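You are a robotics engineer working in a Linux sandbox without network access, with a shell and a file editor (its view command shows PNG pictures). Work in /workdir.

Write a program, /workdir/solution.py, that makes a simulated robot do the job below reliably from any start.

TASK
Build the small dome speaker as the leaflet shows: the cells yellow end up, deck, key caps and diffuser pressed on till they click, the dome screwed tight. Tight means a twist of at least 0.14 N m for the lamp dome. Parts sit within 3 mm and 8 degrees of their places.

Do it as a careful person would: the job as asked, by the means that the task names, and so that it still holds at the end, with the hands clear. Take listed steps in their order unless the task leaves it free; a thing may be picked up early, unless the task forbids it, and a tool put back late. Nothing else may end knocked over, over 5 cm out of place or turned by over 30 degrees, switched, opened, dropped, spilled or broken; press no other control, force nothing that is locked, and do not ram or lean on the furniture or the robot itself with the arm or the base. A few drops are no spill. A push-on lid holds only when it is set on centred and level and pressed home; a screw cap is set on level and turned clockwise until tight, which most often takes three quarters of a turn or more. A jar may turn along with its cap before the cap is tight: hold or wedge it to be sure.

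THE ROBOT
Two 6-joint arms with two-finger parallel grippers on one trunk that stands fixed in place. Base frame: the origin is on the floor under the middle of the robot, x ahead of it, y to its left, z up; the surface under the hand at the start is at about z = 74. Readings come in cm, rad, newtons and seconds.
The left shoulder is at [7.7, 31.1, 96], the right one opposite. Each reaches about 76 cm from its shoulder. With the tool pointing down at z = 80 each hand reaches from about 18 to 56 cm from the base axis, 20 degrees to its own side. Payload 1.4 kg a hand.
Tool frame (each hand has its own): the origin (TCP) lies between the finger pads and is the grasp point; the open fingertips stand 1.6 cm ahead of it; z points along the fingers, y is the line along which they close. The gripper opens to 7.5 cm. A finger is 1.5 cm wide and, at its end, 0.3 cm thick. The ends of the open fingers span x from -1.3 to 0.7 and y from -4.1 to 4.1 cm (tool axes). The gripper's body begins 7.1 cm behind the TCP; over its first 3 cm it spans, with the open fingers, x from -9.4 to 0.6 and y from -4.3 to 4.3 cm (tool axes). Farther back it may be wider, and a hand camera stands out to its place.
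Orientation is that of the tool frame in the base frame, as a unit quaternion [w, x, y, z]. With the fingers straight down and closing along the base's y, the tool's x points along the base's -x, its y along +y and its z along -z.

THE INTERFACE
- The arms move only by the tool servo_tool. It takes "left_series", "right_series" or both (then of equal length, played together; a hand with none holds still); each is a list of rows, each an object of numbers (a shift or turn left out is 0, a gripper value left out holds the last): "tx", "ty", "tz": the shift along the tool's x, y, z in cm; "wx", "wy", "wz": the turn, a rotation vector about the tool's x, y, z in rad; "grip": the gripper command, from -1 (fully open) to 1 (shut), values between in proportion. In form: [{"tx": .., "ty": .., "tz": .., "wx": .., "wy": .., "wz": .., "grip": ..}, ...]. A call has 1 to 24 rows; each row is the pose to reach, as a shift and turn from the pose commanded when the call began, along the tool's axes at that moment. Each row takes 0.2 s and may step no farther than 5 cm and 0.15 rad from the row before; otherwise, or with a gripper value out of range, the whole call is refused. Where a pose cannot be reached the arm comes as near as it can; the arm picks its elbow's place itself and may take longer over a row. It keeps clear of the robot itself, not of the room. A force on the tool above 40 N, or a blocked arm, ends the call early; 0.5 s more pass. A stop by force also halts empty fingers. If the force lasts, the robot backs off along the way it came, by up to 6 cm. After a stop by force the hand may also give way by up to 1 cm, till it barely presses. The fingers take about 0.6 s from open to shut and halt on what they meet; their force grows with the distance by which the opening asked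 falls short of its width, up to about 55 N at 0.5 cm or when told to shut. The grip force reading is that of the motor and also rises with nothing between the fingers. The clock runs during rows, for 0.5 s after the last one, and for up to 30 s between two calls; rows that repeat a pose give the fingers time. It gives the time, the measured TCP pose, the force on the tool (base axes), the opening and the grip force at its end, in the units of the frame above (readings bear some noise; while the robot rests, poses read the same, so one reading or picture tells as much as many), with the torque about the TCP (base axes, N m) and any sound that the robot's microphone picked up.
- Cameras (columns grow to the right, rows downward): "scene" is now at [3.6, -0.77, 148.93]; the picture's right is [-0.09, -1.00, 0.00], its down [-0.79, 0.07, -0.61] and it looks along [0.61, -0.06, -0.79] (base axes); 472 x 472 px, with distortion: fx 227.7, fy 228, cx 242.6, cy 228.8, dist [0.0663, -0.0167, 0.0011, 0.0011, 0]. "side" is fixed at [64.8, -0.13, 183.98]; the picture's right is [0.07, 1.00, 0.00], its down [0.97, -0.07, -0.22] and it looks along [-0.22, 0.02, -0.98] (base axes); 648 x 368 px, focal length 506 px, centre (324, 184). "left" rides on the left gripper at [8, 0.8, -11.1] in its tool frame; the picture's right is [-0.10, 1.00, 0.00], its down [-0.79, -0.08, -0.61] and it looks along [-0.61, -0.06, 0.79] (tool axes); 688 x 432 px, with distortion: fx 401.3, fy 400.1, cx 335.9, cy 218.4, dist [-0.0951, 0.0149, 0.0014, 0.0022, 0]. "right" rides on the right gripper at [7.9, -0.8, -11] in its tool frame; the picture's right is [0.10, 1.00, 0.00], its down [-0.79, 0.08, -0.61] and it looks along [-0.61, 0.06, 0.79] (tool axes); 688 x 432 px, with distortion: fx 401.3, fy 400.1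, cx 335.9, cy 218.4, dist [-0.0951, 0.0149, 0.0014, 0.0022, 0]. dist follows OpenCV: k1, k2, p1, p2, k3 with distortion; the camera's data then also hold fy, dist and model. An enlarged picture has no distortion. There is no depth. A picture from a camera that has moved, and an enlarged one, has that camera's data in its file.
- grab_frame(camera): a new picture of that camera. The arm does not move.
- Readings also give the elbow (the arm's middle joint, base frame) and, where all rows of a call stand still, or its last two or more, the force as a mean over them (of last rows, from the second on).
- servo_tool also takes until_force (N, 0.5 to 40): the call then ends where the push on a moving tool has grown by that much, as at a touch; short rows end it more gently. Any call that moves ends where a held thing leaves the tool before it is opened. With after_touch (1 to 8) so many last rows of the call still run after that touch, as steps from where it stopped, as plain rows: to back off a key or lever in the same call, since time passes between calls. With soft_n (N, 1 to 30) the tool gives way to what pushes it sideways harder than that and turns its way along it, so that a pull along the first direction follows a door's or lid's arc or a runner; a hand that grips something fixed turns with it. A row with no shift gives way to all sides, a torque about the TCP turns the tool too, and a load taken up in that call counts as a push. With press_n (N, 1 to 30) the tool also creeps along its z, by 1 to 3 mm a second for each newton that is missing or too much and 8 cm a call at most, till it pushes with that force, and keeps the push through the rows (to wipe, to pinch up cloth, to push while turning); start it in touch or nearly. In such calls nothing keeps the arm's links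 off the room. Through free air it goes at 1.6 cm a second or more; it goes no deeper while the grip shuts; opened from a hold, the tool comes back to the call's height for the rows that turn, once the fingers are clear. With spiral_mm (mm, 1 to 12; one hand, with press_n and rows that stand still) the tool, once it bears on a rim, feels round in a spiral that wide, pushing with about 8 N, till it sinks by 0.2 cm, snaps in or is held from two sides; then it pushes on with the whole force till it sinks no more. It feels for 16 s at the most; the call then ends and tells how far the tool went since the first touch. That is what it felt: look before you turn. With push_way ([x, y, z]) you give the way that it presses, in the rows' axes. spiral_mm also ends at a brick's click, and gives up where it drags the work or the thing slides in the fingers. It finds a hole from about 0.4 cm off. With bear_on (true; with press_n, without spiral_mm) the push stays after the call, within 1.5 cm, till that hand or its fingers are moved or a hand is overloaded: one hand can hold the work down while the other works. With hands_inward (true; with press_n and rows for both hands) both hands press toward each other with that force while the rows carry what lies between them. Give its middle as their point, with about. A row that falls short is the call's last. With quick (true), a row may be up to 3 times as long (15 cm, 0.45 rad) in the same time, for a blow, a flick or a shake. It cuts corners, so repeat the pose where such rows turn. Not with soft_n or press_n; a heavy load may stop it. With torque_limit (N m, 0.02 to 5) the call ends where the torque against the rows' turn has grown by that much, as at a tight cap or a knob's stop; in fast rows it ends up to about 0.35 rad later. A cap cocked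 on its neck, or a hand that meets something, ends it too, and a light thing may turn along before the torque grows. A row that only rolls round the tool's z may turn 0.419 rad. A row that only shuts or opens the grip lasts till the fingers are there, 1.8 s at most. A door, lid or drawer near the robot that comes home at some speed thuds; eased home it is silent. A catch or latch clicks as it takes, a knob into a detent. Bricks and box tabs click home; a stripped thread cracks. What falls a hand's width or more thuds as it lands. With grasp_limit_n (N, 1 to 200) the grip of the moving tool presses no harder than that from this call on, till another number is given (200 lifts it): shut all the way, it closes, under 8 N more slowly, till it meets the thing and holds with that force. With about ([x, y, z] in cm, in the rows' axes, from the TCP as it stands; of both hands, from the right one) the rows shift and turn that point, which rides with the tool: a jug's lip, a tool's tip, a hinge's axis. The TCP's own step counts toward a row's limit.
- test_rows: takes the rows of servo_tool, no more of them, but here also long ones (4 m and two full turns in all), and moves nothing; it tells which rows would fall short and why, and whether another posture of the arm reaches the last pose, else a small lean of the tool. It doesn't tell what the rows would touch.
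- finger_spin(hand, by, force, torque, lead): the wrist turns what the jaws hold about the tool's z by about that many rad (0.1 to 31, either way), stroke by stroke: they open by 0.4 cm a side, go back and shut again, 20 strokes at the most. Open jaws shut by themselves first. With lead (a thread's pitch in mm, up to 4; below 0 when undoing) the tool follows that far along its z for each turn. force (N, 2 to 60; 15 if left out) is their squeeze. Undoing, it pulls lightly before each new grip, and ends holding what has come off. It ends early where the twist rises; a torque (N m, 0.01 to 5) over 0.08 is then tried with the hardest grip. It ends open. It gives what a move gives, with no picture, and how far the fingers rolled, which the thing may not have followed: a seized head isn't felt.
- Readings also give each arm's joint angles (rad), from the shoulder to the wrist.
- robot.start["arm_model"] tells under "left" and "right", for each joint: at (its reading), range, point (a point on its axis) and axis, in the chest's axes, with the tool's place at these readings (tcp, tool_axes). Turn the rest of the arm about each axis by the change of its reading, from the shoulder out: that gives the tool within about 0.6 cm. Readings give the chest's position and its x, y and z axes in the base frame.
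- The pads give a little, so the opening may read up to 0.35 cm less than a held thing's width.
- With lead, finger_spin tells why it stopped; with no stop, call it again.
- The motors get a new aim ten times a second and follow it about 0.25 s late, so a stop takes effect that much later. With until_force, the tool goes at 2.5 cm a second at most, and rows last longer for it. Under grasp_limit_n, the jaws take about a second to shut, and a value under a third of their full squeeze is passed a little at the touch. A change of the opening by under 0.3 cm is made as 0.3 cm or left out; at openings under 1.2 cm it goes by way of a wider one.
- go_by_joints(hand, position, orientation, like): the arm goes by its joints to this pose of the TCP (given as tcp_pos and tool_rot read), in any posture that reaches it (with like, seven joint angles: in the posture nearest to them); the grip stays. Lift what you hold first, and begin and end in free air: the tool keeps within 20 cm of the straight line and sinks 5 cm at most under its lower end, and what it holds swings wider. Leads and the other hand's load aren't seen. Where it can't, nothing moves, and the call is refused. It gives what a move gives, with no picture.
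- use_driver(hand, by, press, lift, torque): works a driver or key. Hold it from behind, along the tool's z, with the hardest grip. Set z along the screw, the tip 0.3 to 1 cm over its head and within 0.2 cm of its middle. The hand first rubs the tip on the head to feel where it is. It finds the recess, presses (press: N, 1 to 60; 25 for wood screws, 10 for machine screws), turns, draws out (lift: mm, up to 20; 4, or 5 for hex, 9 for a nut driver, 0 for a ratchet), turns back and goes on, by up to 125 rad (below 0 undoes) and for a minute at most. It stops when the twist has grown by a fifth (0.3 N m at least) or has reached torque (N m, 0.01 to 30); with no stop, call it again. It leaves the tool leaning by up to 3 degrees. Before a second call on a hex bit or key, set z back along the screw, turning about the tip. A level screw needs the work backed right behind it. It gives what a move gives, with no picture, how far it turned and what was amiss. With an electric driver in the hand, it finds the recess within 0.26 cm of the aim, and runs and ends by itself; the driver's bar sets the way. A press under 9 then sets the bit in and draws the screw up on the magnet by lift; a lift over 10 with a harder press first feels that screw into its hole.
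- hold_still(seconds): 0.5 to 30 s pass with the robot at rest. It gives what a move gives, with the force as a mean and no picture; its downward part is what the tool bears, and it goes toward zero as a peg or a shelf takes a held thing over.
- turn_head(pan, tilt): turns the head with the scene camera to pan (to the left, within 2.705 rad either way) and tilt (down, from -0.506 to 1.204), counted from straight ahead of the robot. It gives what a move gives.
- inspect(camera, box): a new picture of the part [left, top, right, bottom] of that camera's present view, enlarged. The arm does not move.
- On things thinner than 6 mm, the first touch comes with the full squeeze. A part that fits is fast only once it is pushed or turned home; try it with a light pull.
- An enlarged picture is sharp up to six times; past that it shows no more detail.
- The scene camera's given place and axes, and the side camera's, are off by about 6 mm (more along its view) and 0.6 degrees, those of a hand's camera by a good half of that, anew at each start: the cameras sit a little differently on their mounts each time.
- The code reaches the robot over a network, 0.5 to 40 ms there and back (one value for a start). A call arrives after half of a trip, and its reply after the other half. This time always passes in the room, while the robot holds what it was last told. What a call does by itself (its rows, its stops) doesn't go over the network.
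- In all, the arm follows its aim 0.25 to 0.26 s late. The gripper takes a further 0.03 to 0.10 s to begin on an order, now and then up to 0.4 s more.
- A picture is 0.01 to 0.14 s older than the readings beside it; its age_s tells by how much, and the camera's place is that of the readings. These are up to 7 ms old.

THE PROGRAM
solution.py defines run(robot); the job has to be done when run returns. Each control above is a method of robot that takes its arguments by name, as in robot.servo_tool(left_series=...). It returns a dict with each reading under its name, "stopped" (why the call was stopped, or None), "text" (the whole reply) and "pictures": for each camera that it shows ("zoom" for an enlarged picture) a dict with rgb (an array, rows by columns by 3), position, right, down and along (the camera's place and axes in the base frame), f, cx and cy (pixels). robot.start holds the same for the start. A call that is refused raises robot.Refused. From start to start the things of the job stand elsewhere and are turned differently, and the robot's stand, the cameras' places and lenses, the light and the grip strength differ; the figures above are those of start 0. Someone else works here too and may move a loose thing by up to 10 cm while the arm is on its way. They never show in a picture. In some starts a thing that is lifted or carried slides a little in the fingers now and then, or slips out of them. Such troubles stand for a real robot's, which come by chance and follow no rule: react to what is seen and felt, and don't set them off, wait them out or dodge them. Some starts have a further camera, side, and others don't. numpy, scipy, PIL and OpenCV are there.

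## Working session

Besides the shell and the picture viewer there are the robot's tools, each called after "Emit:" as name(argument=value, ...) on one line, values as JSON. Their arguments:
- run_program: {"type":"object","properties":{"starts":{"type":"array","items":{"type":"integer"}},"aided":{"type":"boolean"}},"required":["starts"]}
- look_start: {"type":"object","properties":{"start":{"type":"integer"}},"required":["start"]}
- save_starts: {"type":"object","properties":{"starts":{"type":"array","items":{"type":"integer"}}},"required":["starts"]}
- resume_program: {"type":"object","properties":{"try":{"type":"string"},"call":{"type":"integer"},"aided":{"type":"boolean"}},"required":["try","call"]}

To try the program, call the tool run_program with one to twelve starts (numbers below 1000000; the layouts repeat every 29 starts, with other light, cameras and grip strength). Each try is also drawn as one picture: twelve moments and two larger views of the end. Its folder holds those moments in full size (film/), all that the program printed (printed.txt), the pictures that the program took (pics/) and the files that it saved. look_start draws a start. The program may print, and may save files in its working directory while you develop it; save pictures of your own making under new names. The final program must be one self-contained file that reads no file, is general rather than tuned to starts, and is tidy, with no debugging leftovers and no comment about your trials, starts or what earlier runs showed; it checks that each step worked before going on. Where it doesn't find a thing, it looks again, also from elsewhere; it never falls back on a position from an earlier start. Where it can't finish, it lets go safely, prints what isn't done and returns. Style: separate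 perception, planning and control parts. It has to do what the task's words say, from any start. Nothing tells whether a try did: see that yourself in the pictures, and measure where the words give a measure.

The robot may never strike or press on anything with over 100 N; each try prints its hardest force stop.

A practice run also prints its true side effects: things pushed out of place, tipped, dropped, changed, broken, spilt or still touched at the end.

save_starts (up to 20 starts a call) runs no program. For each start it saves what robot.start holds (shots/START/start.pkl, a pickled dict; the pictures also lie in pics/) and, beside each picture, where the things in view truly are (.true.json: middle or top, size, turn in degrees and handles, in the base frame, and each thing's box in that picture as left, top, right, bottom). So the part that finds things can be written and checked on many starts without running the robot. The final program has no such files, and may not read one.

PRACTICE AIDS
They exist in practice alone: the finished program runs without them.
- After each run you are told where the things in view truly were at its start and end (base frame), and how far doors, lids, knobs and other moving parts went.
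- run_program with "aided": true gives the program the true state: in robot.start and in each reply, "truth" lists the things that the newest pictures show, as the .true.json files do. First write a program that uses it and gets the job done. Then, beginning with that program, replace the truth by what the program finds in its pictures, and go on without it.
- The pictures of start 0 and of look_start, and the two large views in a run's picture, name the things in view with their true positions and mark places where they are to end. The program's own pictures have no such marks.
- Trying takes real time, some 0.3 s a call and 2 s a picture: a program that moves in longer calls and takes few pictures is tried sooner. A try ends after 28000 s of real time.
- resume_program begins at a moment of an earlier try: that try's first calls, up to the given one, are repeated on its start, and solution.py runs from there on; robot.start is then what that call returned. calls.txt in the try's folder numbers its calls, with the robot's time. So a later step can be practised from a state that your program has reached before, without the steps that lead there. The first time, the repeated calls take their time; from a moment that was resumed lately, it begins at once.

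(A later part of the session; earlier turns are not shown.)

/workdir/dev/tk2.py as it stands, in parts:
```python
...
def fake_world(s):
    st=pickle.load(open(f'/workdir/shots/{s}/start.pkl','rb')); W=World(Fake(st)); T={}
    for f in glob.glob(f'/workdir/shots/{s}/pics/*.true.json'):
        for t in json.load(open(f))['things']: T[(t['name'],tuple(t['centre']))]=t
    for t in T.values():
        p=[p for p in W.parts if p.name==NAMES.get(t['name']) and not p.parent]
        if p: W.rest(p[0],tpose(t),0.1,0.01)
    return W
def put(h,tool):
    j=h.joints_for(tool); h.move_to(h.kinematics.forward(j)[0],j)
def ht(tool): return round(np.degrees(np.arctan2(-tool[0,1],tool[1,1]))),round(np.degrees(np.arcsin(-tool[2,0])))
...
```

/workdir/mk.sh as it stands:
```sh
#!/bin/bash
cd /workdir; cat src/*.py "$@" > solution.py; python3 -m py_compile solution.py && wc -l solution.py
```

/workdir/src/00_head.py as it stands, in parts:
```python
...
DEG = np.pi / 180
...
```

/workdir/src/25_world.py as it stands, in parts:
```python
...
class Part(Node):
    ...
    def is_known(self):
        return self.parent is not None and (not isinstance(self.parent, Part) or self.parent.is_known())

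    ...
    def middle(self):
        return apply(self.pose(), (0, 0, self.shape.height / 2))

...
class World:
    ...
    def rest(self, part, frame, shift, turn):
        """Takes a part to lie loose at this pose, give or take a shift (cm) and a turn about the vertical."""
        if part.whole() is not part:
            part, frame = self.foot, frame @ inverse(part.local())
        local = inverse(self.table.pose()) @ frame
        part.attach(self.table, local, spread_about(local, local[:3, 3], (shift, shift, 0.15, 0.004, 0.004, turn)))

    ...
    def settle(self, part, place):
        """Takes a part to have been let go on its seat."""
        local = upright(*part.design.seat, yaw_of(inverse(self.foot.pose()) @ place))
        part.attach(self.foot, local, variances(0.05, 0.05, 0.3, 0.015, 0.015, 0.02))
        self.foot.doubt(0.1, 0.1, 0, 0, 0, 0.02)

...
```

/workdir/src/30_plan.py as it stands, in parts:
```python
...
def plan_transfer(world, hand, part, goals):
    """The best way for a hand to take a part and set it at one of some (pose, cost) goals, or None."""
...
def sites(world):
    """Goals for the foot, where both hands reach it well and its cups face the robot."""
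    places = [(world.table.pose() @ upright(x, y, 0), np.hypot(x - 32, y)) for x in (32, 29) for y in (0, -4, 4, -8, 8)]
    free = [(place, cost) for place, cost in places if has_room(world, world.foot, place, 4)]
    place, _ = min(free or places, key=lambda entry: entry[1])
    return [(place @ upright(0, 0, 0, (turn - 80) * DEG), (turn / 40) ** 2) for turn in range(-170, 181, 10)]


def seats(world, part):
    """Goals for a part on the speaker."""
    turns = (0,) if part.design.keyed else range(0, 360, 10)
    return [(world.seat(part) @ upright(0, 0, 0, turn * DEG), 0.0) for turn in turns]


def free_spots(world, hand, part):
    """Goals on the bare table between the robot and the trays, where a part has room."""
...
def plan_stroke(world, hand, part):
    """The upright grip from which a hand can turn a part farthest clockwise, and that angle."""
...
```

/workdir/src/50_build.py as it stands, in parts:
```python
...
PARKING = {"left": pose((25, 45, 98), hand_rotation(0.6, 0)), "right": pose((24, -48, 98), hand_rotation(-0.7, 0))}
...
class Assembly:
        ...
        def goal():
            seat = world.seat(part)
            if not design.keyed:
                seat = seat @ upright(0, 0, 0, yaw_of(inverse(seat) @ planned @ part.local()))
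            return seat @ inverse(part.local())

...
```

```bash
cd /workdir; cat src/50_build*; cat dev/tk2.py 
```

```text
# ======================================================================
# The assembly
# ======================================================================

PARKING = {"left": pose((25, 45, 98), hand_rotation(0.6, 0)), "right": pose((24, -48, 98), hand_rotation(-0.7, 0))}
SEARCH_ORDER = ("board", "foot", "grille", "driver", "deck", "dome", "cell", "spacer", "red key cap",
                "yellow key cap", "diffuser")
GRIP_FORCE = 200
FINGERTIP = np.array([0, 0, FINGER_TIP])
TIGHT, TIGHT_ENOUGH = 0.30, 0.22      # N m as read: 0.14 and room for the friction of the thread and the wrist
ATTEMPTS, STROKES = 8, 9


class Assembly:
    def __init__(self, robot):
        self.world = World(robot)
        self.arms = {side: Arm(self.world, side) for side in PARKING}
        self.foot = self.world.foot

    def other(self, arm):
        return next(each for each in self.arms.values() if each is not arm)

    def arm_for(self, part):
        """The nearer arm, unless the part has been beyond it."""
        return min(self.arms.values(), key=lambda arm: np.hypot(*(part.middle()[:2] - arm.hand.kinematics.base))
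                   + 30 * part.beyond.count(arm.hand))

    def guides(self):
        """The parts of the speaker that show where the next part has to go, the topmost first."""
        done = {each.name: each for each in self.world.parts if each.done}
        names = (("deck", "grille") if "deck" in done else ("grille", "driver", "foot") if "grille" in done
                 else ("driver", "board", "foot"))
        return [done[name] for name in names if name in done]

    # ---- finding things

    def park(self):
        for side, arm in self.arms.items():
            arm.travel(PARKING[side])

    def survey(self):
        """Checks with the head camera where the speaker and the loose parts are."""
        world = self.world
        self.park()
        views = world.head_views()
        loose = [part for part in world.parts if not part.done and not isinstance(part.parent, Hand)]
        parts = self.guides()[:1] + sorted(loose, key=lambda part: SEARCH_ORDER.index(part.name))
        for part in parts:
            if part.is_known() and not world.is_still_there(part, views):
                part.lose()
        for part in parts:
            if not part.is_known():
                world.find(part, views)

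    def search(self, part):
        """Looks over the table for a part with the hands' cameras."""
        world = self.world
        for arm in self.arms.values():
            side = np.sign(arm.hand.kinematics.base[1])
            for x, y in ((32, 8), (50, 10), (50, 30), (50, 48), (32, 32)) * (not world.held_by(arm.hand)):
                view = plan_view(world, arm.hand, np.array([x, side * y, TABLE]), 38, 0.0, 15 * DEG)
                if view is not None:
                    arm.travel(view, FULL_GAP)
                    if world.find(part, [world.overview(arm.hand)], least_promise=0.35):
                        return
            arm.travel(PARKING[arm.hand.side])
        raise Trouble(f"the {part.name} is nowhere to be seen")

    def examine(self, arm, part, turn=0.0, tilt=20 * DEG, gap=None):
        """Looks at a part from nearby."""
        world, hand = self.world, arm.hand
        distance = max(19.0, 4.4 * np.hypot(part.shape.radius, part.shape.height / 2))
        view = plan_view(world, hand, part.middle(), distance, turn, tilt)
        if view is None:
            part.beyond.append(hand)
            raise Trouble(f"the {part.name} cannot be seen from nearby")
        arm.travel(view, gap)
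        if not hand.has_seen_fingers:
            world.look_at_fingers(hand)
        if not world.look(hand, part, match_any_heading):
            part.false_leads.append(part.middle())
            part.lose()
            raise Trouble(f"the {part.name} is not where it was")

    def calibrate(self, arm):
        """Looks at the foot from several sides, which shows how far the joints lie from their readings."""
        for turn, tilt in ((0, 35), (35, 20), (-35, 20)):
            self.examine(arm, self.foot, turn * DEG, tilt * DEG)

    def watch(self, arm):
        """Sets a hand where its camera has the speaker in view, out of the other hand's way."""
        side = 1 if arm.hand.side == "right" else -1
        middle = apply(self.foot.pose(), (0, 0, 8))
        for heading, distance in product((65, 75, 55, 85), (40, 36, 44)):
            tool = view_pose(middle, hand_rotation(side * heading * DEG, 40 * DEG), distance, 20 * DEG)
            if strain(arm.hand, tool) < 3:
                if np.linalg.norm(difference(arm.hand.pose(), tool)[:3]) > 3:
                    arm.travel(tool, FULL_GAP)
                return

    # ---- taking and setting down

    def grasp(self, arm, part, grip):
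        """Brings the open jaws down around a part, looking on the way, and shuts them."""
        world, hand, expected = self.world, arm.hand, part.middle()
        top = part.shape.height - part.design.grip_height
        arm.travel(shifted(part.pose() @ grip, (0, 0, top + 1.3)), opening(part.design, TAKE_SPARE))
        for height in (top + 0.1, 0):
            if not world.look(hand, part) or np.linalg.norm(part.middle() - expected) > 1.2:
                raise Trouble(f"the {part.name} is not under the hand")
            arm.steer(part.pose() @ grip, FINGERTIP)
            if arm.lower(part.pose() @ grip, FINGERTIP, height) > height + 0.2:
                raise Trouble(f"the fingers came down on the {part.name}")
        arm.clamp(GRIP_FORCE)
        if not self.grips(hand, part):
            raise Trouble(f"the jaws missed the {part.name}")

    def take(self, arm, part, grip):
        self.grasp(arm, part, grip)
        self.world.hold(part, arm.hand, grip)
        arm.rise(2.0)
        self.check_hold(arm.hand, part)
        self.world.look(arm.hand, part)

    @staticmethod
    def grips(hand, part):
        return max(part.design.width - 0.45, 0.15) < hand.gap < part.design.width + 0.35

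    def check_hold(self, hand, part):
        if not self.grips(hand, part):
            part.lose()
            raise Trouble(f"the {part.name} slipped out of the fingers")

    def let_go(self, arm, part):
        arm.ease()
        arm.set_gap(opening(part.design, LEAVE_SPARE))

    def set_down(self, arm, part, place):
        """Sets the part in a hand down on the table."""
        world, hand = self.world, arm.hand
        arm.travel(shifted(place @ inverse(part.local()), (0, 0, 2.2)))
        self.check_hold(hand, part)
        part.doubt(0.1, 0.02, 0.1, 0.01, 0.04, 0.01)
        world.look(hand, part)
        arm.lower(place @ inverse(part.local()), part.local()[:3, 3], -1.0)
        rest = upright(*part.pose()[:2, 3], place[2, 3], yaw_of(part.pose()))
        self.let_go(arm, part)
        world.rest(part, rest, 0.3, 0.05)
        arm.rise(min(part.shape.height - part.design.grip_height, 3) + 1.5)
        world.look(hand, part)

    def move(self, arm, part, goals):
        """Takes a part to one of some goals on the table."""
        transfer = plan_transfer(self.world, arm.hand, part, goals)
        if transfer is None:
            part.beyond.append(arm.hand)
            raise Trouble(f"the {part.name} is out of reach")
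        self.take(arm, part, transfer.grip)
        self.set_down(arm, part, transfer.goal)

    def bring_foot(self, foot):
        """Sets the foot down where both hands can work on it."""
        arm = self.arm_for(foot)
        self.calibrate(arm)
        self.move(arm, foot, sites(self.world))
        self.watch(arm)
        self.calibrate(self.other(arm))

    # ---- fitting

    def align(self, arm, part):
        """Looks at a part and the speaker with both hands' cameras; tells whether the part was seen."""
        world, guides = self.world, self.guides()
        hands = arm.hand, self.other(arm).hand
        views = [world.picture_of(hand, [part, guides[0]]) for hand in hands]

        def sightings(parts, wide):
            return [world.sight(hand.camera, view, each, wide=wide) for each in parts for hand, view in zip(hands, views)]

        if sum(sightings(guides, False)) <= 0 and sum(sightings(guides, True)) <= 0:
            self.foot.lose()
            raise Trouble("the speaker is not where it was")
        world.sight_fingers(hands[1].camera, views[1], hands[0])
        return max(sightings([part], True)) > 0

    def insert(self, arm, part, planned):
        """Brings the part in a hand down on its seat, with the tool about as planned."""
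        world, hand, design = self.world, arm.hand, part.design

        def goal():
            seat = world.seat(part)
            if not design.keyed:
                seat = seat @ upright(0, 0, 0, yaw_of(inverse(seat) @ planned @ part.local()))
            return seat @ inverse(part.local())

        headroom, expected = design.headroom(), world.seat(part)
        stages = [headroom + 0.5] * (headroom > design.entry) + [design.entry + 0.5, design.entry - 0.35]
        arm.travel(shifted(goal(), (0, 0, headroom + 1.8)))
        self.check_hold(hand, part)
        for _ in range(4):
            part.doubt(0.1, 0.02, 0.1, 0.01, 0.04, 0.01)
            for height in stages:
                self.align(arm, part)
                if np.linalg.norm((world.seat(part) - expected)[:3, 3]) > 2:
                    raise Trouble("the speaker has been moved")
                arm.steer(goal(), part.local()[:3, 3])
                left = arm.lower(goal(), part.local()[:3, 3], height)
                self.check_hold(hand, part)
                if left > height + 0.15:
                    break
            else:
                left = arm.lower(goal(), part.local()[:3, 3], -0.6, gain=0.3)
                if left < design.proud + 0.2:
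                    return
            arm.ease()
            arm.rise(max(design.entry - left, 0) + 1.0)
            stages = [left + 0.5] * (left > design.entry + 0.5) + stages[-2:]
            self.foot.doubt(0.1, 0.1, 0, 0, 0, 0.02)
        raise Trouble(f"the {part.name} does not go on")

    def fit(self, part):
        world, design = self.world, part.design
        arm = self.arm_for(part)
        self.watch(self.other(arm))
        self.examine(arm, part, gap=opening(design, TAKE_SPARE))
        transfer = plan_transfer(world, arm.hand, part, seats(world, part))
        if transfer is None:
            self.move(arm, part, free_spots(world, arm.hand, part))
            part.beyond.append(arm.hand)
            raise Trouble(f"the {part.name} has to be gripped anew")
        self.take(arm, part, transfer.grip)
        arm.heard = ""
        self.insert(arm, part, transfer.goal @ transfer.grip)
        if design.clicks and not arm.press(part.local()[:3, 3], range(4, 31, 3), lambda: "snap" in arm.heard):
            raise Trouble(f"the {part.name} does not click")
        place = part.pose()
        self.let_go(arm, part)
        world.settle(part, place)
        arm.rise(design.entry + 2.5)
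        seen = self.align(arm, part)
        if not design.clicks and not (seen and part.is_seated(design.proud)):
            raise Trouble(f"the {part.name} does not sit in its place")

    def tighten(self, dome):
        """Screws the dome down stroke by stroke. Pushing on it keeps the speaker from turning along."""
        world = self.world
        arm, deck = self.arm_for(dome), self.guides()[0]
        self.watch(self.other(arm))
        push, most_push = 20, 26
        for _ in range(STROKES):
            grip, sweep = plan_stroke(world, arm.hand, dome)
            if sweep < 20 * DEG:
                dome.beyond.append(arm.hand)
                raise Trouble("the dome is out of reach")
            self.grasp(arm, dome, grip)
            heading = yaw_of(deck.pose())
            twist = arm.twist(dome.middle(), sweep, push, TIGHT)
            arm.set_gap(FULL_GAP)
            arm.rise(dome.shape.height - dome.design.grip_height + 1.5)
            self.foot.doubt(0.3, 0.3, 0, 0, 0, 0.1)
            dome.doubt(0, 0, 0.2, 0, 0, 0)
            world.look(self.other(arm).hand, deck, match_any_heading)
            if not self.align(arm, dome):
                raise Trouble("the dome is not on the deck")
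            turned_along = abs(wrap(yaw_of(deck.pose()) - heading)) > 20 * DEG
            if dome.is_seated() and twist >= (TIGHT_ENOUGH if turned_along and push == most_push else TIGHT):
                return
            if turned_along:
                push = most_push
        raise Trouble("the dome does not get tight")

    # ---- the whole job

    def free_hands(self):
        """Sets down what the hands hold and opens them."""
        for arm in self.arms.values():
            part = self.world.held_by(arm.hand)
            if part and self.grips(arm.hand, part):
                place = plan_spot(self.world, arm.hand, part)
                if place is None:
                    raise Trouble(f"there is no room for the {part.name}")
                self.set_down(arm, part, place)
            elif part:
                part.lose()
            if arm.hand.gripping:
                arm.set_gap(min(arm.hand.gap + 1.0, FULL_GAP))

    def recover(self, part):
        """Finds the speaker and a part anew and empties the hands."""
        for arm in self.arms.values():
            arm.ease()
        if self.foot.done and not self.foot.is_known():
            self.survey()
            if not self.foot.is_known():
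                self.search(self.guides()[0])
            keyed = next(guide for guide in self.guides() if guide.design.keyed)
            arm = self.arm_for(keyed)
            self.examine(self.other(arm) if self.world.held_by(arm.hand) else arm, keyed)
        self.free_hands()
        self.survey()
        if not part.is_known():
            self.search(part)

    def attempt(self, step, part):
        """Tries a step till it works, looking anew after each failure. Returns the last trouble, or None."""
        last = None
        for _ in range(ATTEMPTS):
            try:
                if last or not part.is_known():
                    self.recover(part)
                step(part)
                part.done = True
                return None
            except Trouble as trouble:
                last = trouble
        return last

    def withdraw(self):
        """Leaves the hands empty and clear of everything."""
        for action in (self.free_hands, self.free_hands, self.park):
            try:
                action()
            except Trouble as trouble:
                print(f"While withdrawing, {trouble}.")

    def build(self):
        foot, *parts = self.world.parts
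        steps = [("set the foot in reach", self.bring_foot, foot)]
        steps += [(f"fit the {part.name}", self.fit, part) for part in parts]
        steps += [("screw the dome tight", self.tighten, parts[-1])]
        while steps and not (trouble := self.attempt(*steps[0][1:])):
            steps.pop(0)
        self.withdraw()
        if steps:
            print(f"Stopped because {trouble}. Not done: {', '.join(name for name, _, _ in steps)}.")
        else:
            print("The speaker is built.")


def run(robot):
    Assembly(robot).build()
import glob,pickle,os,sys,json,time
import numpy as np
np.set_printoptions(precision=2, suppress=True, linewidth=170)
for n in sorted(glob.glob('/workdir/src/*.py')): exec(compile(open(n).read(),n,'exec'),globals())
NAMES={'speaker foot':'foot','battery cell':'cell','circuit board':'board','spacer sleeve':'spacer','speaker driver':'driver','grille sleeve':'grille','lamp deck':'deck','power key cap':'red key cap','light key cap':'yellow key cap','light diffuser':'diffuser','lamp dome':'dome'}
def tpose(t): return upright(t['centre'][0],t['centre'][1],t['foot_top_z'][0],t['yaw']*DEG)
class Fake:
    def __init__(s,st): s.start=st
def fake_world(s):
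    st=pickle.load(open(f'/workdir/shots/{s}/start.pkl','rb')); W=World(Fake(st)); T={}
    for f in glob.glob(f'/workdir/shots/{s}/pics/*.true.json'):
        for t in json.load(open(f))['things']: T[(t['name'],tuple(t['centre']))]=t
    for t in T.values():
        p=[p for p in W.parts if p.name==NAMES.get(t['name']) and not p.parent]
        if p: W.rest(p[0],tpose(t),0.1,0.01)
    return W
def put(h,tool):
    j=h.joints_for(tool); h.move_to(h.kinematics.forward(j)[0],j)
def ht(tool): return round(np.degrees(np.arctan2(-tool[0,1],tool[1,1]))),round(np.degrees(np.arcsin(-tool[2,0])))
from PIL import Image
def load_pic(path):
    d=json.load(open(path[:-4]+'.json')); d['rgb']=np.array(Image.open(path).convert('RGB')); return d
```

```bash
cd /workdir; cat > dev/plan2.py <<'EOF'
exec(open('/workdir/dev/tk2.py').read())
for s in map(int,sys.argv[1:]):
    t0=time.time()
    W=fake_world(s)
    for side,h in W.hands.items(): put(h,PARKING[side])
    def near(part): return min(W.hands.values(),key=lambda h:np.hypot(*(part.middle()[:2]-h.kinematics.base)))
    out=[]
    for part in W.parts:
        if not part.is_known(): out.append(part.name+':unseen'); continue
        h=near(part)
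        goals=sites(W) if part is W.foot else seats(W,part)
        tr=plan_transfer(W,h,part,goals)
        if tr is None:
            tr2=plan_transfer(W,h,part,free_spots(W,h,part))
            out.append(part.name+':NONE/%s'%(tr2 is not None)); goal=goals[0][0]
        else: goal=tr.goal; out.append('%s:%s%s'%(part.name[:4],h.side[0],ht(goal@tr.grip)))
        if part is W.foot: W.rest(part,goal,0.1,0.01)
        else: W.settle(part,goal)
        part.done=True
    d=W.parts[-1]
    print(s,' '.join(out),'stroke',round(plan_stroke(W,near(d),d)[1]/DEG),'%.0fs'%(time.time()-t0))
EOF
nproc; for s in 0 3 4 12 13 14 15 16 17 18 19; do python3 dev/plan2.py $s & done; wait
```

```text
2
18 foot:r(50, 8) cell:l(-130, 4) cell:l(-40, 0) boar:l(-80, 8) spac:l(-50, 4) spac:l(-50, 4) driv:l(10, 4) gril:r(60, 16) deck:r(40, 4) red key cap:unseen yellow key cap:unseen diff:r(50, 8) dome:r(50, 8) stroke 225 77s
17 foot:r(110, 12) cell:l(40, 4) cell:l(-50, 4) boar:l(-90, 20) spac:l(-50, 4) spacer:unseen driv:l(-40, 20) gril:r(40, 16) deck:r(-30, 12) red key cap:unseen yellow key cap:unseen diff:r(50, 8) dome:r(50, 8) stroke 225 79s
15 foot:r(30, 16) cell:l(-130, 4) cell:l(-40, 4) boar:l(-80, 20) spac:l(-50, 4) spacer:unseen driv:l(-60, 0) gril:r(50, 20) deck:r(-20, 12) red key cap:unseen yellow key cap:unseen diff:r(50, 8) dome:r(50, 8) stroke 225 82s
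13 foot:r(130, 24) cell:l(20, 4) cell:l(-70, 0) boar:l(-110, 8) spac:l(-40, 4) spacer:unseen driv:l(40, 4) gril:r(40, 16) deck:r(10, 4) red key cap:unseen yell:r(10, 4) diff:r(50, 8) dome:r(50, 8) stroke 225 86s
0 foot:r(130, 8) cell:l(40, 4) cell:l(-50, 0) boar:l(-90, 4) spac:l(-50, 4) spac:l(-50, 4) driv:l(50, 12) gril:r(40, 16) deck:r(30, 4) red :r(130, 4) yell:r(30, 4) diff:r(50, 8) dome:r(50, 8) stroke 225 89s
12 foot:l(-20, 28) cell:l(40, 4) cell:l(-50, 0) boar:l(-90, 4) spac:l(-50, 4) spac:l(-50, 4) driv:l(50, 12) gril:r(40, 16) deck:r(30, 4) red :r(130, 4) yell:r(30, 4) diff:r(50, 8) dome:r(50, 8) stroke 225 90s
14 foot:r(40, 12) cell:l(-130, 4) cell:l(-40, 0) boar:l(-80, 8) spac:l(-50, 4) spac:l(-50, 4) driv:l(10, 4) gril:r(50, 16) deck:r(-20, 4) red :r(-10, 8) yell:r(40, 4) diff:r(50, 8) dome:r(50, 8) stroke 225 91s
16 foot:r(110, 20) cell:l(40, 4) cell:l(-50, 0) boar:l(-90, 8) spac:l(-50, 4) spac:l(-50, 4) driv:l(50, 12) gril:r(40, 16) deck:r(30, 4) red :r(130, 4) yell:r(30, 4) diff:r(50, 8) dome:r(50, 8) stroke 225 91s
3 foot:r(130, 28) cell:l(10, 4) cell:l(-80, 0) boar:l(-120, 4) spac:l(-40, 4) spac:l(-50, 4) driv:l(30, 4) gril:r(40, 16) deck:r(0, 4) red :r(100, 4) yell:r(10, 8) diff:r(50, 8) dome:r(50, 8) stroke 225 91s
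19 foot:r(-20, 16) cell:l(-110, 4) cell:l(-20, 0) boar:l(-60, 8) spac:l(-50, 4) spac:l(-50, 8) driv:l(30, 4) gril:r(70, 16) deck:r(0, 8) red :r(10, 8) yell:r(60, 4) diff:r(50, 8) dome:r(50, 8) stroke 225 91s
4 foot:r(140, 4) cell:l(-130, 4) cell:l(-40, 4) boar:l(-80, 12) spac:l(-50, 4) spac:l(-50, 4) driv:l(-50, 4) gril:r(60, 20) deck:r(-20, 4) red :r(-10, 8) yell:r(40, 4) diff:r(50, 8) dome:r(50, 8) stroke 225 92s
```

```bash
cd /workdir; ./mk.sh dev/tail.py
```

```text
2111 solution.py
```

Emit:
run_program(starts=[3,4,5,7,9,12], aided=true)

```text
start 3: the program ran to its end; ended at 915 s after 952 calls; force stops 0; side effects: none; picture: runs/016_start3/film.png
truly, at the start (base frame, cm): speaker foot middle [56.6, -2.4, 79.2], turned 102.0 degrees; battery cell middle [44.7, 17.7, 76.1], turned -90.0 degrees; battery cell middle [44.7, 12.2, 76.1], turned -90.0 degrees; circuit board middle [54.0, 18.2, 75.1], turned -65.0 degrees; spacer sleeve middle [44.7, 28.7, 75.2], turned -90.0 degrees; spacer sleeve middle [44.7, 23.2, 75.2], turned -90.0 degrees; speaker driver middle [54.0, 30.2, 75.4], turned -120.0 degrees; grille sleeve middle [51.1, -45.8, 78.9], turned -104.0 degrees; lamp deck middle [54.8, -31.7, 75.4], turned -69.0 degrees; power key cap middle [46.6, -25.2, 74.9], turned -104.0 degrees; light key cap middle [45.5, -29.5, 74.9], turned -104.0 degrees; light diffuser middle [41.4, -46.5, 76.3], turned -104.0 degrees; lamp dome middle [44.7, -37.2, 77.6], turned -104.0 degrees; right speaker tray middle [49.8, -37.2, 74.7], turned -104.0 degrees; left speaker tray middle [50.5, 22.7, 74.7], turned -90.0 degrees; speaker leaflet middle [77.1, -11.4, 87.3], turned -87.0 degrees
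truly, at the end (base frame, cm): speaker foot middle [33.1, -0.5, 79.2], turned -113.0 degrees; battery cell middle [30.7, -1.0, 77.5], turned -144.0 degrees; battery cell middle [31.8, 1.5, 77.5], turned -55.0 degrees; circuit board middle [33.1, -0.5, 80.2], turned -113.0 degrees; spacer sleeve middle [31.9, -3.5, 80.5], turned -144.0 degrees; spacer sleeve middle [34.4, 2.4, 80.5], turned -123.0 degrees; speaker driver middle [33.1, -0.5, 82.3], turned -113.0 degrees; grille sleeve middle [33.1, -0.5, 79.5], turned -38.0 degrees; lamp deck middle [33.1, -0.5, 84.6], turned -113.0 degrees; power key cap middle [30.8, 2.5, 85.1], turned 2.0 degrees; light key cap middle [29.3, -0.9, 85.1], turned -97.0 degrees; light diffuser middle [33.1, -0.5, 86.4], turned -39.0 degrees; lamp dome middle [33.1, -0.5, 87.7], turned -48.0 degrees; right speaker tray middle [49.8, -37.3, 74.7], turned -104.0 degrees; left speaker tray middle [50.5, 22.7, 74.7], turned -90.0 degrees
The speaker is built.

start 4: the program ran to its end; ended at 903 s after 941 calls; force stops 0; side effects: none; picture: runs/016_start4/film.png
truly, at the start (base frame, cm): speaker foot middle [51.3, -21.6, 79.2], turned 77.0 degrees; battery cell middle [44.7, 7.7, 76.1], turned -90.0 degrees; battery cell middle [44.7, 2.2, 76.1], turned -90.0 degrees; circuit board middle [54.0, 8.2, 75.1], turned -65.0 degrees; spacer sleeve middle [44.7, 18.7, 75.2], turned -90.0 degrees; spacer sleeve middle [44.7, 13.2, 75.2], turned -90.0 degrees; speaker driver middle [54.0, 20.2, 75.4], turned -120.0 degrees; grille sleeve middle [55.6, -52.1, 78.9], turned -81.0 degrees; lamp deck middle [53.7, -37.8, 75.4], turned -46.0 degrees; power key cap middle [43.6, -34.8, 74.9], turned -81.0 degrees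; light key cap middle [44.3, -39.2, 74.9], turned -81.0 degrees; light diffuser middle [47.0, -56.5, 76.3], turned -81.0 degrees; lamp dome middle [46.5, -46.7, 77.6], turned -81.0 degrees; right speaker tray middle [51.2, -44.7, 74.7], turned -81.0 degrees; left speaker tray middle [50.5, 12.7, 74.7], turned -90.0 degrees
truly, at the end (base frame, cm): speaker foot middle [32.8, -0.1, 79.2], turned -84.0 degrees; battery cell middle [31.0, -1.7, 77.5], turned -104.0 degrees; battery cell middle [30.7, 1.0, 77.5], turned 174.0 degrees; circuit board middle [32.8, -0.1, 80.2], turned -84.0 degrees; spacer sleeve middle [33.2, -3.2, 80.5], turned -124.0 degrees; spacer sleeve middle [32.5, 3.1, 80.5], turned -126.0 degrees; speaker driver middle [32.9, -0.1, 82.3], turned -84.0 degrees; grille sleeve middle [32.9, -0.1, 79.5], turned -24.0 degrees; lamp deck middle [32.8, -0.1, 84.6], turned -84.0 degrees; power key cap middle [29.4, 1.4, 85.1], turned -85.0 degrees; light key cap middle [29.8, -2.4, 85.1], turned -25.0 degrees; light diffuser middle [32.8, -0.1, 86.4], turned 5.0 degrees; lamp dome middle [32.8, -0.1, 87.7], turned -5.0 degrees; right speaker tray middle [51.2, -44.7, 74.7], turned -81.0 degrees
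The speaker is built.

start 5: the program ran to its end; ended at 523 s after 543 calls; force stops 0; side effects: none; picture: runs/016_start5/film.png
truly, at the start (base frame, cm): speaker foot middle [58.7, 3.0, 79.2], turned 27.0 degrees; battery cell middle [44.7, 22.7, 76.1], turned -90.0 degrees; battery cell middle [44.7, 17.2, 76.1], turned -90.0 degrees; circuit board middle [54.0, 23.2, 75.1], turned -65.0 degrees; spacer sleeve middle [44.7, 33.7, 75.2], turned -90.0 degrees; spacer sleeve middle [44.7, 28.2, 75.2], turned -90.0 degrees; speaker driver middle [54.0, 35.2, 75.4], turned -120.0 degrees; grille sleeve middle [54.0, -41.3, 78.9], turned -93.0 degrees; lamp deck middle [55.1, -26.9, 75.4], turned -58.0 degrees; light key cap middle [45.7, -26.3, 74.9], turned -93.0 degrees; light diffuser middle [44.7, -43.8, 76.3], turned -93.0 degrees; lamp dome middle [46.2, -34.1, 77.6], turned -93.0 degrees; right speaker tray middle [51.3, -33.1, 74.7], turned -93.0 degrees; left speaker tray middle [50.5, 27.7, 74.7], turned -90.0 degrees
truly, at the end (base frame, cm): speaker foot middle [29.9, 1.2, 79.2], turned -68.0 degrees; battery cell middle [27.5, 1.7, 77.5], turned 160.0 degrees; battery cell middle [28.6, -0.7, 77.5], turned -101.0 degrees; circuit board middle [29.9, 1.3, 80.2], turned -69.0 degrees; spacer sleeve middle [28.8, 4.3, 80.5], turned -141.0 degrees; spacer sleeve middle [31.1, -1.8, 80.5], turned -129.0 degrees; speaker driver middle [30.0, 1.3, 82.3], turned -68.0 degrees; grille sleeve middle [30.0, 1.3, 79.5], turned -21.0 degrees; lamp deck middle [29.9, 1.2, 84.6], turned -68.0 degrees; power key cap middle [45.9, -21.8, 74.9], turned -93.0 degrees; light key cap middle [45.7, -26.3, 74.9], turned -93.0 degrees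; light diffuser middle [44.7, -43.8, 76.3], turned -93.0 degrees; lamp dome middle [46.2, -34.1, 77.6], turned -93.0 degrees; right speaker tray middle [51.3, -33.1, 74.7], turned -93.0 degrees; speaker leaflet middle [77.3, -4.1, 87.3], turned -90.0 degrees; left speaker tray middle [50.5, 27.7, 74.7], turned -90.0 degrees
EXC s = cv2.remap(image, flat, None, cv2.INTER_LINEAR, borderMode=cv2.BORDER_REPLICATE)
cv2.error: OpenCV(4.12.0) /io/opencv/modules/imgproc/src/imgwarp.cpp:1713: error: (-215:Assertion failed) dst.cols < SHRT_MAX && dst.rows < SHRT_MAX && src.cols < SHRT_MAX && src.rows < SHRT_MAX in function 'remap'

start 7: the program ran to its end; ended at 924 s after 946 calls; force stops 0; side effects: none; picture: runs/016_start7/film.png
truly, at the start (base frame, cm): speaker foot middle [57.0, -4.2, 79.2], turned 68.0 degrees; battery cell middle [44.7, 22.7, 76.1], turned -90.0 degrees; battery cell middle [44.7, 17.2, 76.1], turned -90.0 degrees; circuit board middle [54.0, 23.2, 75.1], turned -65.0 degrees; spacer sleeve middle [44.7, 33.7, 75.2], turned -90.0 degrees; spacer sleeve middle [44.7, 28.2, 75.2], turned -90.0 degrees; speaker driver middle [54.0, 35.2, 75.4], turned -120.0 degrees; grille sleeve middle [52.3, -37.2, 78.9], turned -92.0 degrees; lamp deck middle [53.0, -22.7, 75.4], turned -57.0 degrees; power key cap middle [43.7, -17.9, 74.9], turned -92.0 degrees; light key cap middle [43.5, -22.4, 74.9], turned -92.0 degrees; light diffuser middle [43.0, -39.9, 76.3], turned -92.0 degrees; lamp dome middle [44.3, -30.2, 77.6], turned -92.0 degrees; left speaker tray middle [50.5, 27.7, 74.7], turned -90.0 degrees; right speaker tray middle [49.3, -29.1, 74.7], turned -92.0 degrees
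truly, at the end (base frame, cm): speaker foot middle [31.8, -0.4, 79.2], turned -35.0 degrees; battery cell middle [29.6, -1.3, 77.5], turned -163.0 degrees; battery cell middle [31.8, -2.8, 77.5], turned -73.0 degrees; circuit board middle [31.8, -0.4, 80.2], turned -35.0 degrees; spacer sleeve middle [29.2, 1.4, 80.5], turned -154.0 degrees; spacer sleeve middle [34.4, -2.2, 80.5], turned -142.0 degrees; speaker driver middle [31.8, -0.4, 82.3], turned -35.0 degrees; grille sleeve middle [31.9, -0.4, 79.5], turned -65.0 degrees; lamp deck middle [31.8, -0.4, 84.5], turned -36.0 degrees; power key cap middle [28.4, -2.0, 85.1], turned -85.0 degrees; light key cap middle [31.5, -4.2, 85.1], turned -16.0 degrees; light diffuser middle [31.8, -0.4, 86.4], turned -35.0 degrees; lamp dome middle [31.8, -0.4, 87.7], turned -45.0 degrees; left speaker tray middle [50.5, 27.7, 74.7], turned -90.0 degrees; right speaker tray middle [49.3, -29.1, 74.7], turned -92.0 degrees
The speaker is built.

start 9: the program ran to its end; ended at 975 s after 979 calls; force stops 0; side effects: none; picture: runs/016_start9/film.png
truly, at the start (base frame, cm): speaker foot middle [57.6, -6.1, 79.2], turned -161.0 degrees; battery cell middle [44.7, 22.7, 76.1], turned -90.0 degrees; battery cell middle [44.7, 17.2, 76.1], turned -90.0 degrees; circuit board middle [54.0, 23.2, 75.1], turned -65.0 degrees; spacer sleeve middle [44.7, 33.7, 75.2], turned -90.0 degrees; spacer sleeve middle [44.7, 28.2, 75.2], turned -90.0 degrees; speaker driver middle [54.0, 35.2, 75.4], turned -120.0 degrees; grille sleeve middle [52.0, -41.0, 78.9], turned -95.0 degrees; lamp deck middle [53.7, -26.6, 75.4], turned -60.0 degrees; power key cap middle [44.7, -21.2, 74.9], turned -95.0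 degrees; light key cap middle [44.2, -25.7, 74.9], turned -95.0 degrees; light diffuser middle [42.6, -43.1, 76.3], turned -95.0 degrees; lamp dome middle [44.5, -33.5, 77.6], turned -95.0 degrees; left speaker tray middle [50.5, 27.7, 74.7], turned -90.0 degrees; right speaker tray middle [49.6, -32.8, 74.7], turned -95.0 degrees
truly, at the end (base frame, cm): speaker foot middle [31.0, -0.8, 79.2], turned -93.0 degrees; battery cell middle [29.1, 0.6, 77.5], turned 140.0 degrees; battery cell middle [28.9, -2.0, 77.5], turned -117.0 degrees; circuit board middle [31.0, -0.8, 80.2], turned -94.0 degrees; spacer sleeve middle [31.2, 2.4, 80.5], turned -154.0 degrees; speaker driver middle [30.9, -0.8, 82.3], turned -93.0 degrees; grille sleeve middle [31.0, -0.9, 79.5], turned -44.0 degrees; lamp deck middle [31.0, -0.8, 84.6], turned -94.0 degrees; power key cap middle [27.8, 1.3, 85.1], turned -126.0 degrees; light key cap middle [27.6, -2.5, 85.1], turned -76.0 degrees; light diffuser middle [31.0, -0.8, 86.4], turned -27.0 degrees; lamp dome middle [31.0, -0.8, 87.7], turned -57.0 degrees; left speaker tray middle [50.5, 27.7, 74.7], turned -90.0 degrees; right speaker tray middle [49.6, -32.8, 74.7], turned -95.0 degrees
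163 the cell is not under the hand
The speaker is built.

start 12: the program ran to its end; ended at 915 s after 943 calls; force stops 0; side effects: none; picture: runs/016_start12/film.png
truly, at the start (base frame, cm): speaker foot middle [55.8, 0.0, 79.2], turned -109.0 degrees; battery cell middle [44.7, 22.7, 76.1], turned -90.0 degrees; battery cell middle [44.7, 17.2, 76.1], turned -90.0 degrees; circuit board middle [54.0, 23.2, 75.1], turned -65.0 degrees; spacer sleeve middle [44.7, 33.7, 75.2], turned -90.0 degrees; spacer sleeve middle [44.7, 28.2, 75.2], turned -90.0 degrees; speaker driver middle [54.0, 35.2, 75.4], turned -120.0 degrees; grille sleeve middle [51.3, -40.0, 78.9], turned -101.0 degrees; lamp deck middle [54.2, -25.8, 75.4], turned -66.0 degrees; power key cap middle [45.7, -19.6, 74.9], turned -101.0 degrees; light key cap middle [44.9, -24.0, 74.9], turned -101.0 degrees; light diffuser middle [41.7, -41.2, 76.3], turned -101.0 degrees; lamp dome middle [44.5, -31.8, 77.6], turned -101.0 degrees; right speaker tray middle [49.6, -31.5, 74.7], turned -101.0 degrees; left speaker tray middle [50.5, 27.7, 74.7], turned -90.0 degrees
truly, at the end (base frame, cm): speaker foot middle [31.8, -0.6, 79.2], turned -83.0 degrees; battery cell middle [29.7, 0.5, 77.5], turned 146.0 degrees; battery cell middle [30.0, -2.1, 77.5], turned -116.0 degrees; circuit board middle [31.8, -0.6, 80.2], turned -84.0 degrees; spacer sleeve middle [31.4, 2.6, 80.5], turned -154.0 degrees; spacer sleeve middle [32.2, -3.8, 80.5], turned -144.0 degrees; speaker driver middle [31.8, -0.6, 82.3], turned -84.0 degrees; grille sleeve middle [31.8, -0.6, 79.5], turned -34.0 degrees; lamp deck middle [31.8, -0.6, 84.6], turned -83.0 degrees; power key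 cap middle [28.3, 0.9, 85.1], turned -134.0 degrees; light key cap middle [28.7, -2.9, 85.1], turned -74.0 degrees; light diffuser middle [31.8, -0.6, 86.4], turned -44.0 degrees; lamp dome middle [31.8, -0.6, 87.7], turned -55.0 degrees; right speaker tray middle [49.6, -31.6, 74.7], turned -101.0 degrees; left speaker tray middle [50.5, 27.7, 74.7], turned -90.0 degrees
The speaker is built.
```

```bash
cd /workdir; tail -50 runs/016_start5/log.txt; for s in 3 4 7 9 12; do echo $s; grep -c ' NO ' runs/016_start$s/log.txt; tail -1 runs/016_start$s/log.txt; done
```

```text
                                    ~~~~~~~~~~~~^^^^^^^^^^^^^^^
  File "solution.py", line 1984, in attempt
    step(part)
    ~~~~^^^^^^
  File "solution.py", line 2097, in g
    say('STEP',name,part.name); f(s,part)
                                ~^^^^^^^^
  File "solution.py", line 1898, in fit
    self.examine(arm, part, gap=opening(design, TAKE_SPARE))
    ~~~~~~~~~~~~^^^^^^^^^^^^^^^^^^^^^^^^^^^^^^^^^^^^^^^^^^^^
  File "solution.py", line 1753, in examine
    if not world.look(hand, part, match_any_heading):
           ~~~~~~~~~~^^^^^^^^^^^^^^^^^^^^^^^^^^^^^^^
  File "solution.py", line 1187, in look
    return self.sight(hand.camera, self.picture_of(hand, [part]), part, matcher) > 0
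           ~~~~~~~~~~^^^^^^^^^^^^^^^^^^^^^^^^^^^^^^^^^^^^^^^^^^^^^^^^^^^^^^^^^^^
  File "solution.py", line 2068, in _sight
    guess=s.belief.predict(camera,part)[0]; DBG.all=[]; r=_S(s,camera,view,part,*a,**k); ok=r>0
                                                          ~~^^^^^^^^^^^^^^^^^^^^^^^^^^^
  File "solution.py", line 1164, in sight
    match = matcher(view, part.shape, frame, leeway, scenery)
  File "solution.py", line 843, in match_any_heading
    plain, details = Match(view, shape, frame, spread, others), shape.details()
                     ~~~~~^^^^^^^^^^^^^^^^^^^^^^^^^^^^^^^^^^^^
  File "solution.py", line 2051, in _mi
    def _mi(s,*a,**k): _M(s,*a,**k); s.guess=a[2]; DBG.last=s; DBG.all.append(s)
                       ~~^^^^^^^^^^
  File "solution.py", line 701, in __init__
    self._slide(spread)
    ~~~~~~~~~~~^^^^^^^^
  File "solution.py", line 727, in _slide
    shifts, scores = slide_scores(self.view, self.shape, self.frame, self.others,
                     ~~~~~~~~~~~~^^^^^^^^^^^^^^^^^^^^^^^^^^^^^^^^^^^^^^^^^^^^^^^^
                                  min(3.5 * np.sqrt(np.diag(scatter).max()), 260))
                                  ^^^^^^^^^^^^^^^^^^^^^^^^^^^^^^^^^^^^^^^^^^^^^^^^
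  File "solution.py", line 775, in slide_scores
    across, along = (view.tones((pixels + blur * way)[:, None] + shifts, blur)
    ^^^^^^^^^^^^^
  File "solution.py", line 775, in <genexpr>
    across, along = (view.tones((pixels + blur * way)[:, None] + shifts, blur)
                     ~~~~~~~~~~^^^^^^^^^^^^^^^^^^^^^^^^^^^^^^^^^^^^^^^^^^^^^^^
  File "solution.py", line 573, in tones
    return self._read(self._blurred["tones", blur], pixels)
           ~~~~~~~~~~^^^^^^^^^^^^^^^^^^^^^^^^^^^^^^^^^^^^^^
  File "solution.py", line 578, in _read
    values = cv2.remap(image, flat, None, cv2.INTER_LINEAR, borderMode=cv2.BORDER_REPLICATE)
cv2.error: OpenCV(4.12.0) /io/opencv/modules/imgproc/src/imgwarp.cpp:1713: error: (-215:Assertion failed) dst.cols < SHRT_MAX && dst.rows < SHRT_MAX && src.cols < SHRT_MAX && src.rows < SHRT_MAX in function 'remap'


[543 523s] end; pictures 110 cpu 75 real 824
3
4
[952 915s] end; pictures 169 cpu 111 real 1794
4
2
[941 903s] end; pictures 169 cpu 109 real 1779
7
13
[946 924s] end; pictures 169 cpu 109 real 1773
9
4
[979 974s] end; pictures 179 cpu 115 real 1815
12
3
[943 915s] end; pictures 169 cpu 110 real 1796
```

```bash
cd /workdir; grep -n -B40 'EXC' runs/016_start5/log.txt | cut -c1-220; grep -n 'find\|TROUBLE' runs/016_start5/log.txt; ls runs/016_start5/pics | tail -5
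```

```text
301-[490 472s] travel r [ 53.37 -29.35  83.17] h1 t20 miss [0.24 0.25 0.45] gap 6.09
302-[491 472s]   sight p100 r deck OK sc 0.63 n 414 col 0.70 sur 4 d [-0.18 -1.53  0.17] [-0.7  0.2 -1.3] err [-0.18 -3.04 -0.24] yaw -2.4 lean 0.2/0
303-[493 478s] travel r [ 54.83 -30.09  79.1 ] h60 t4 miss [-0.04 -0.45 -0.03] gap 6.09
304-[494 478s]   sight p101 r deck OK sc 0.57 n 416 col 0.52 sur 19 d [-0.25  0.05  0.07] [-0.5  0.2 -0.1] err [-0.27 -2.92 -0.16] yaw -2.6 lean 0.3/0
305-[498 481s] lower r to 0.95 left 1.00 miss [-0.2   0.03  1.  ] [-0.58  0.14  0.01] F [-1.8 -0.7 -0.3]
306-[499 481s]   sight p102 r deck OK sc 0.58 n 420 col 0.59 sur 4 d [-0.03  0.06 -0.04] [-0.3  0.1 -0.1] err [-0.25 -2.9  -0.17] yaw -2.7 lean 0.4/0
307-[505 486s] lower r to 0.00 left -0.06 miss [-0.05  0.12 -0.06] [-0.02  0.15 -0.03] F [-8.  -0.3  0.6]
308-[506 487s] clamp gap 4.79
309-[508 488s]   sight p103 r deck OK sc 0.57 n 394 col 0.59 sur 0 d [ 0.02 -0.02 -0.05] [-0.4 -0.2  0.1] err [-0.27 -2.84 -0.18] yaw -2.5 lean 1.7/1
310-[511 494s] travel r [31.24 -0.14 88.94] h50 t4 miss [-0.13 -0.15  0.08] gap 4.79
311-[513 494s]   sight p104 r grille OK sc 0.48 n 104 col 0.59 sur 12 d [-0.25  0.02 -0.06] [0.3 0.5 0. ] err [ 1.26 -1.36 -0.21]  lean 0.6/0
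312-[513 494s]   sight p105 l grille OK sc 0.62 n 155 col 0.54 sur 1 d [0.07 0.08 0.07] [ 0.  -0.1 -0. ] err [ 1.25 -1.36 -0.21]  lean 0.6/0
313-[513 494s]   sight p105 l driver OK sc 0.44 n 82 col 0.28 sur 1 d [-0.   -0.01  0.03] [-0.   0.3  0.2] err [ 1.24 -1.42 -0.16] yaw -2.8 lean 0.7/0
314-[513 494s]   sight p104 r foot OK sc 0.51 n 22 col 0.52 sur 1 d [ 0.02 -0.04  0.  ] [ 0.1 -0.1 -0. ] err [ 1.3  -1.36 -0.15] yaw -1.7 lean 0.5/0
315-[513 494s]   sight p105 l foot OK sc 0.51 n 59 col 0.39 sur 2 d [ 0.02 -0.02 -0.01] [ 0.1 -0.4 -0.1] err [ 1.29 -1.36 -0.15] yaw -1.7 lean 0.5/0
316-[513 494s]   fingers p105 l r OK sc 0.71 n 64 sur 4 d [-0.01  0.01  0.08] [-0.1  0.1 -0.4]
317-[513 494s]   sight p104 r deck OK sc 0.58 n 368 col 0.65 sur 0 d [ 0. -0. -0.] [-0.1  0.1  0. ] err [ 1.35 -1.42 -0.2 ] yaw -2.6 lean 0.8/0
318-[513 494s]   sight p105 l deck OK sc 0.57 n 192 col 0.40 sur 5 d [ 0.07 -0.03  0.08] [0.  0.5 0.5] err [ 1.32 -1.47 -0.1 ] yaw -2.5 lean 0.9/0
319-[517 499s] lower r to 1.48 left 1.44 miss [-0.1  -0.01  1.44] [0.1  0.58 0.1 ] F [-1. -2.  0.]
320-[519 499s]   sight p106 r grille OK sc 0.53 n 95 col 0.60 sur 2 d [-0.06  0.01 -0.06] [0.2 0.5 0. ] err [ 1.25 -1.36 -0.21]  lean 0.6/0
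321-[519 499s]   sight p107 l grille OK sc 0.59 n 151 col 0.62 sur 1 d [0.05 0.06 0.03] [ 0.  -0.2 -0. ] err [ 1.24 -1.36 -0.21]  lean 0.6/0
322-[519 499s]   sight p107 l driver NO sc 0.47 n 30 col 0.22 sur -1 d [-0.01 -0.02  0.01] [0.1 0.2 0. ] err [ 1.23 -1.42 -0.16] yaw -2.8 lean 0.7/0
323-[519 499s]   sight p106 r foot OK sc 0.63 n 17 col 0.50 sur 0 d [-0.02 -0.01  0.01] [ 0.1 -0.   0. ] err [ 1.28 -1.36 -0.15] yaw -1.7 lean 0.5/0
324-[519 499s]   sight p107 l foot OK sc 0.57 n 54 col 0.37 sur 1 d [-0.01 -0.03 -0.  ] [ 0.  -0.  -0.2] err [ 1.28 -1.36 -0.15] yaw -1.7 lean 0.5/0
325-[519 499s]   fingers p107 l r OK sc 0.72 n 69 sur 2 d [0.03 0.03 0.02] [0.  0.2 0.1]
326-[519 499s]   sight p106 r deck OK sc 0.61 n 367 col 0.65 sur 1 d [-0.02  0.03 -0.06] [ 0.  -0.2 -0.1] err [ 1.33 -1.35 -0.17] yaw -2.8 lean 0.9/1
327-[519 499s]   sight p107 l deck OK sc 0.56 n 197 col 0.39 sur 3 d [ 0.05 -0.01  0.01] [0.  0.2 0.5] err [ 1.33 -1.37 -0.15] yaw -2.7 lean 0.8/1
328-[522 502s] lower r to 0.63 left 0.50 miss [-0.1  -0.06  0.5 ] [0.07 0.15 0.14] F [-3.4 -3.4 -1. ]
329-[528 507s] lower r to -0.60 left 0.07 miss [-0.   -0.07  0.07] [-0.35 -0.06 -0.1 ] F [-0.8 -0.9  7.2]
330-[533 512s] TEXT servo_tool heard: snap
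331-[539 518s]   sight p108 r grille OK sc 0.48 n 88 col 0.64 sur 1 d [-0.06  0.07 -0.03] [0.2 0.3 0. ] err [ 1.17 -1.47 -0.21]  lean 0.6/0
332-[539 518s]   sight p109 l grille OK sc 0.61 n 110 col 0.60 sur 3 d [0.13 0.04 0.05] [ 0.2 -0.3 -0.1] err [ 1.2  -1.44 -0.22]  lean 0.6/0
333-[539 518s]   sight p108 r foot OK sc 0.56 n 32 col 0.50 sur 0 d [-0.01  0.    0.02] [ 0.   0.1 -0.1] err [ 1.24 -1.34 -0.16] yaw -2.9 lean 0.5/0
334-[539 518s]   sight p109 l foot OK sc 0.57 n 56 col 0.39 sur 1 d [ 0.01  0.01 -0.  ] [ 0.1 -0.2  0.7] err [ 1.24 -1.33 -0.16] yaw -2.8 lean 0.5/0
335-[539 518s]   fingers p109 l r OK sc 0.68 n 22 sur 1 d [0.01 0.02 0.03] [0. 0. 0.]
336-[539 518s]   sight p108 r deck OK sc 0.64 n 391 col 0.69 sur 1 d [0.03 0.02 0.03] [-0.1  0.3 -0. ] err [ 1.31 -1.33 -0.21] yaw -2.6 lean 0.7/0
337-[539 518s]   sight p109 l deck OK sc 0.59 n 237 col 0.58 sur 1 d [ 0.02 -0.01  0.01] [-0.1  0.1  0.6] err [ 1.3  -1.34 -0.19] yaw -2.4 lean 0.7/0
338-[539 518s] DONE deck [ 0.03  0.01  0.05 -0.    0.01  0.01] [('speaker foot', [29.9, 1.2, 79.2], -68.0), ('lamp deck', [29.9, 1.2, 84.6], -68.0)]
339-[539 518s] STEP fit red key cap
340-[542 523s] travel r [ 45.52 -24.27  80.91] h8 t20 miss [-0.24 -0.18  0.08] gap 2.38
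341:[543 523s] EXC Traceback (most recent call last):
3:[15 10s] find board True [54.15 23.87 74.97] -66
4:[15 10s] find foot True [58.27  3.51 79.46] 27
5:[15 10s] find grille True [ 53.52 -40.74  78.67] 0
6:[15 10s] find driver True [54.04 35.82 75.22] 60
7:[15 10s] find deck True [ 54.78 -26.34  75.24] -58
8:[15 10s] find dome True [ 45.84 -33.5   77.4 ] -0
9:[15 10s] find cell True [44.73 23.32 75.92] 0
10:[15 10s] find cell True [44.69 17.8  75.92] 0
11:[15 10s] find spacer True [44.79 34.36 75.  ] 0
12:[15 10s] find spacer True [44.75 28.83 75.  ] 0
13:[15 10s] find red key cap True [ 45.59 -21.27  74.75] 0
14:[15 10s] find yellow key cap True [ 45.31 -25.76  74.75] 0
15:[15 10s] find diffuser True [ 44.12 -43.11  76.1 ] 0
582_zoom.png
583_zoom.json
583_zoom.png
588_zoom.json
588_zoom.png
```

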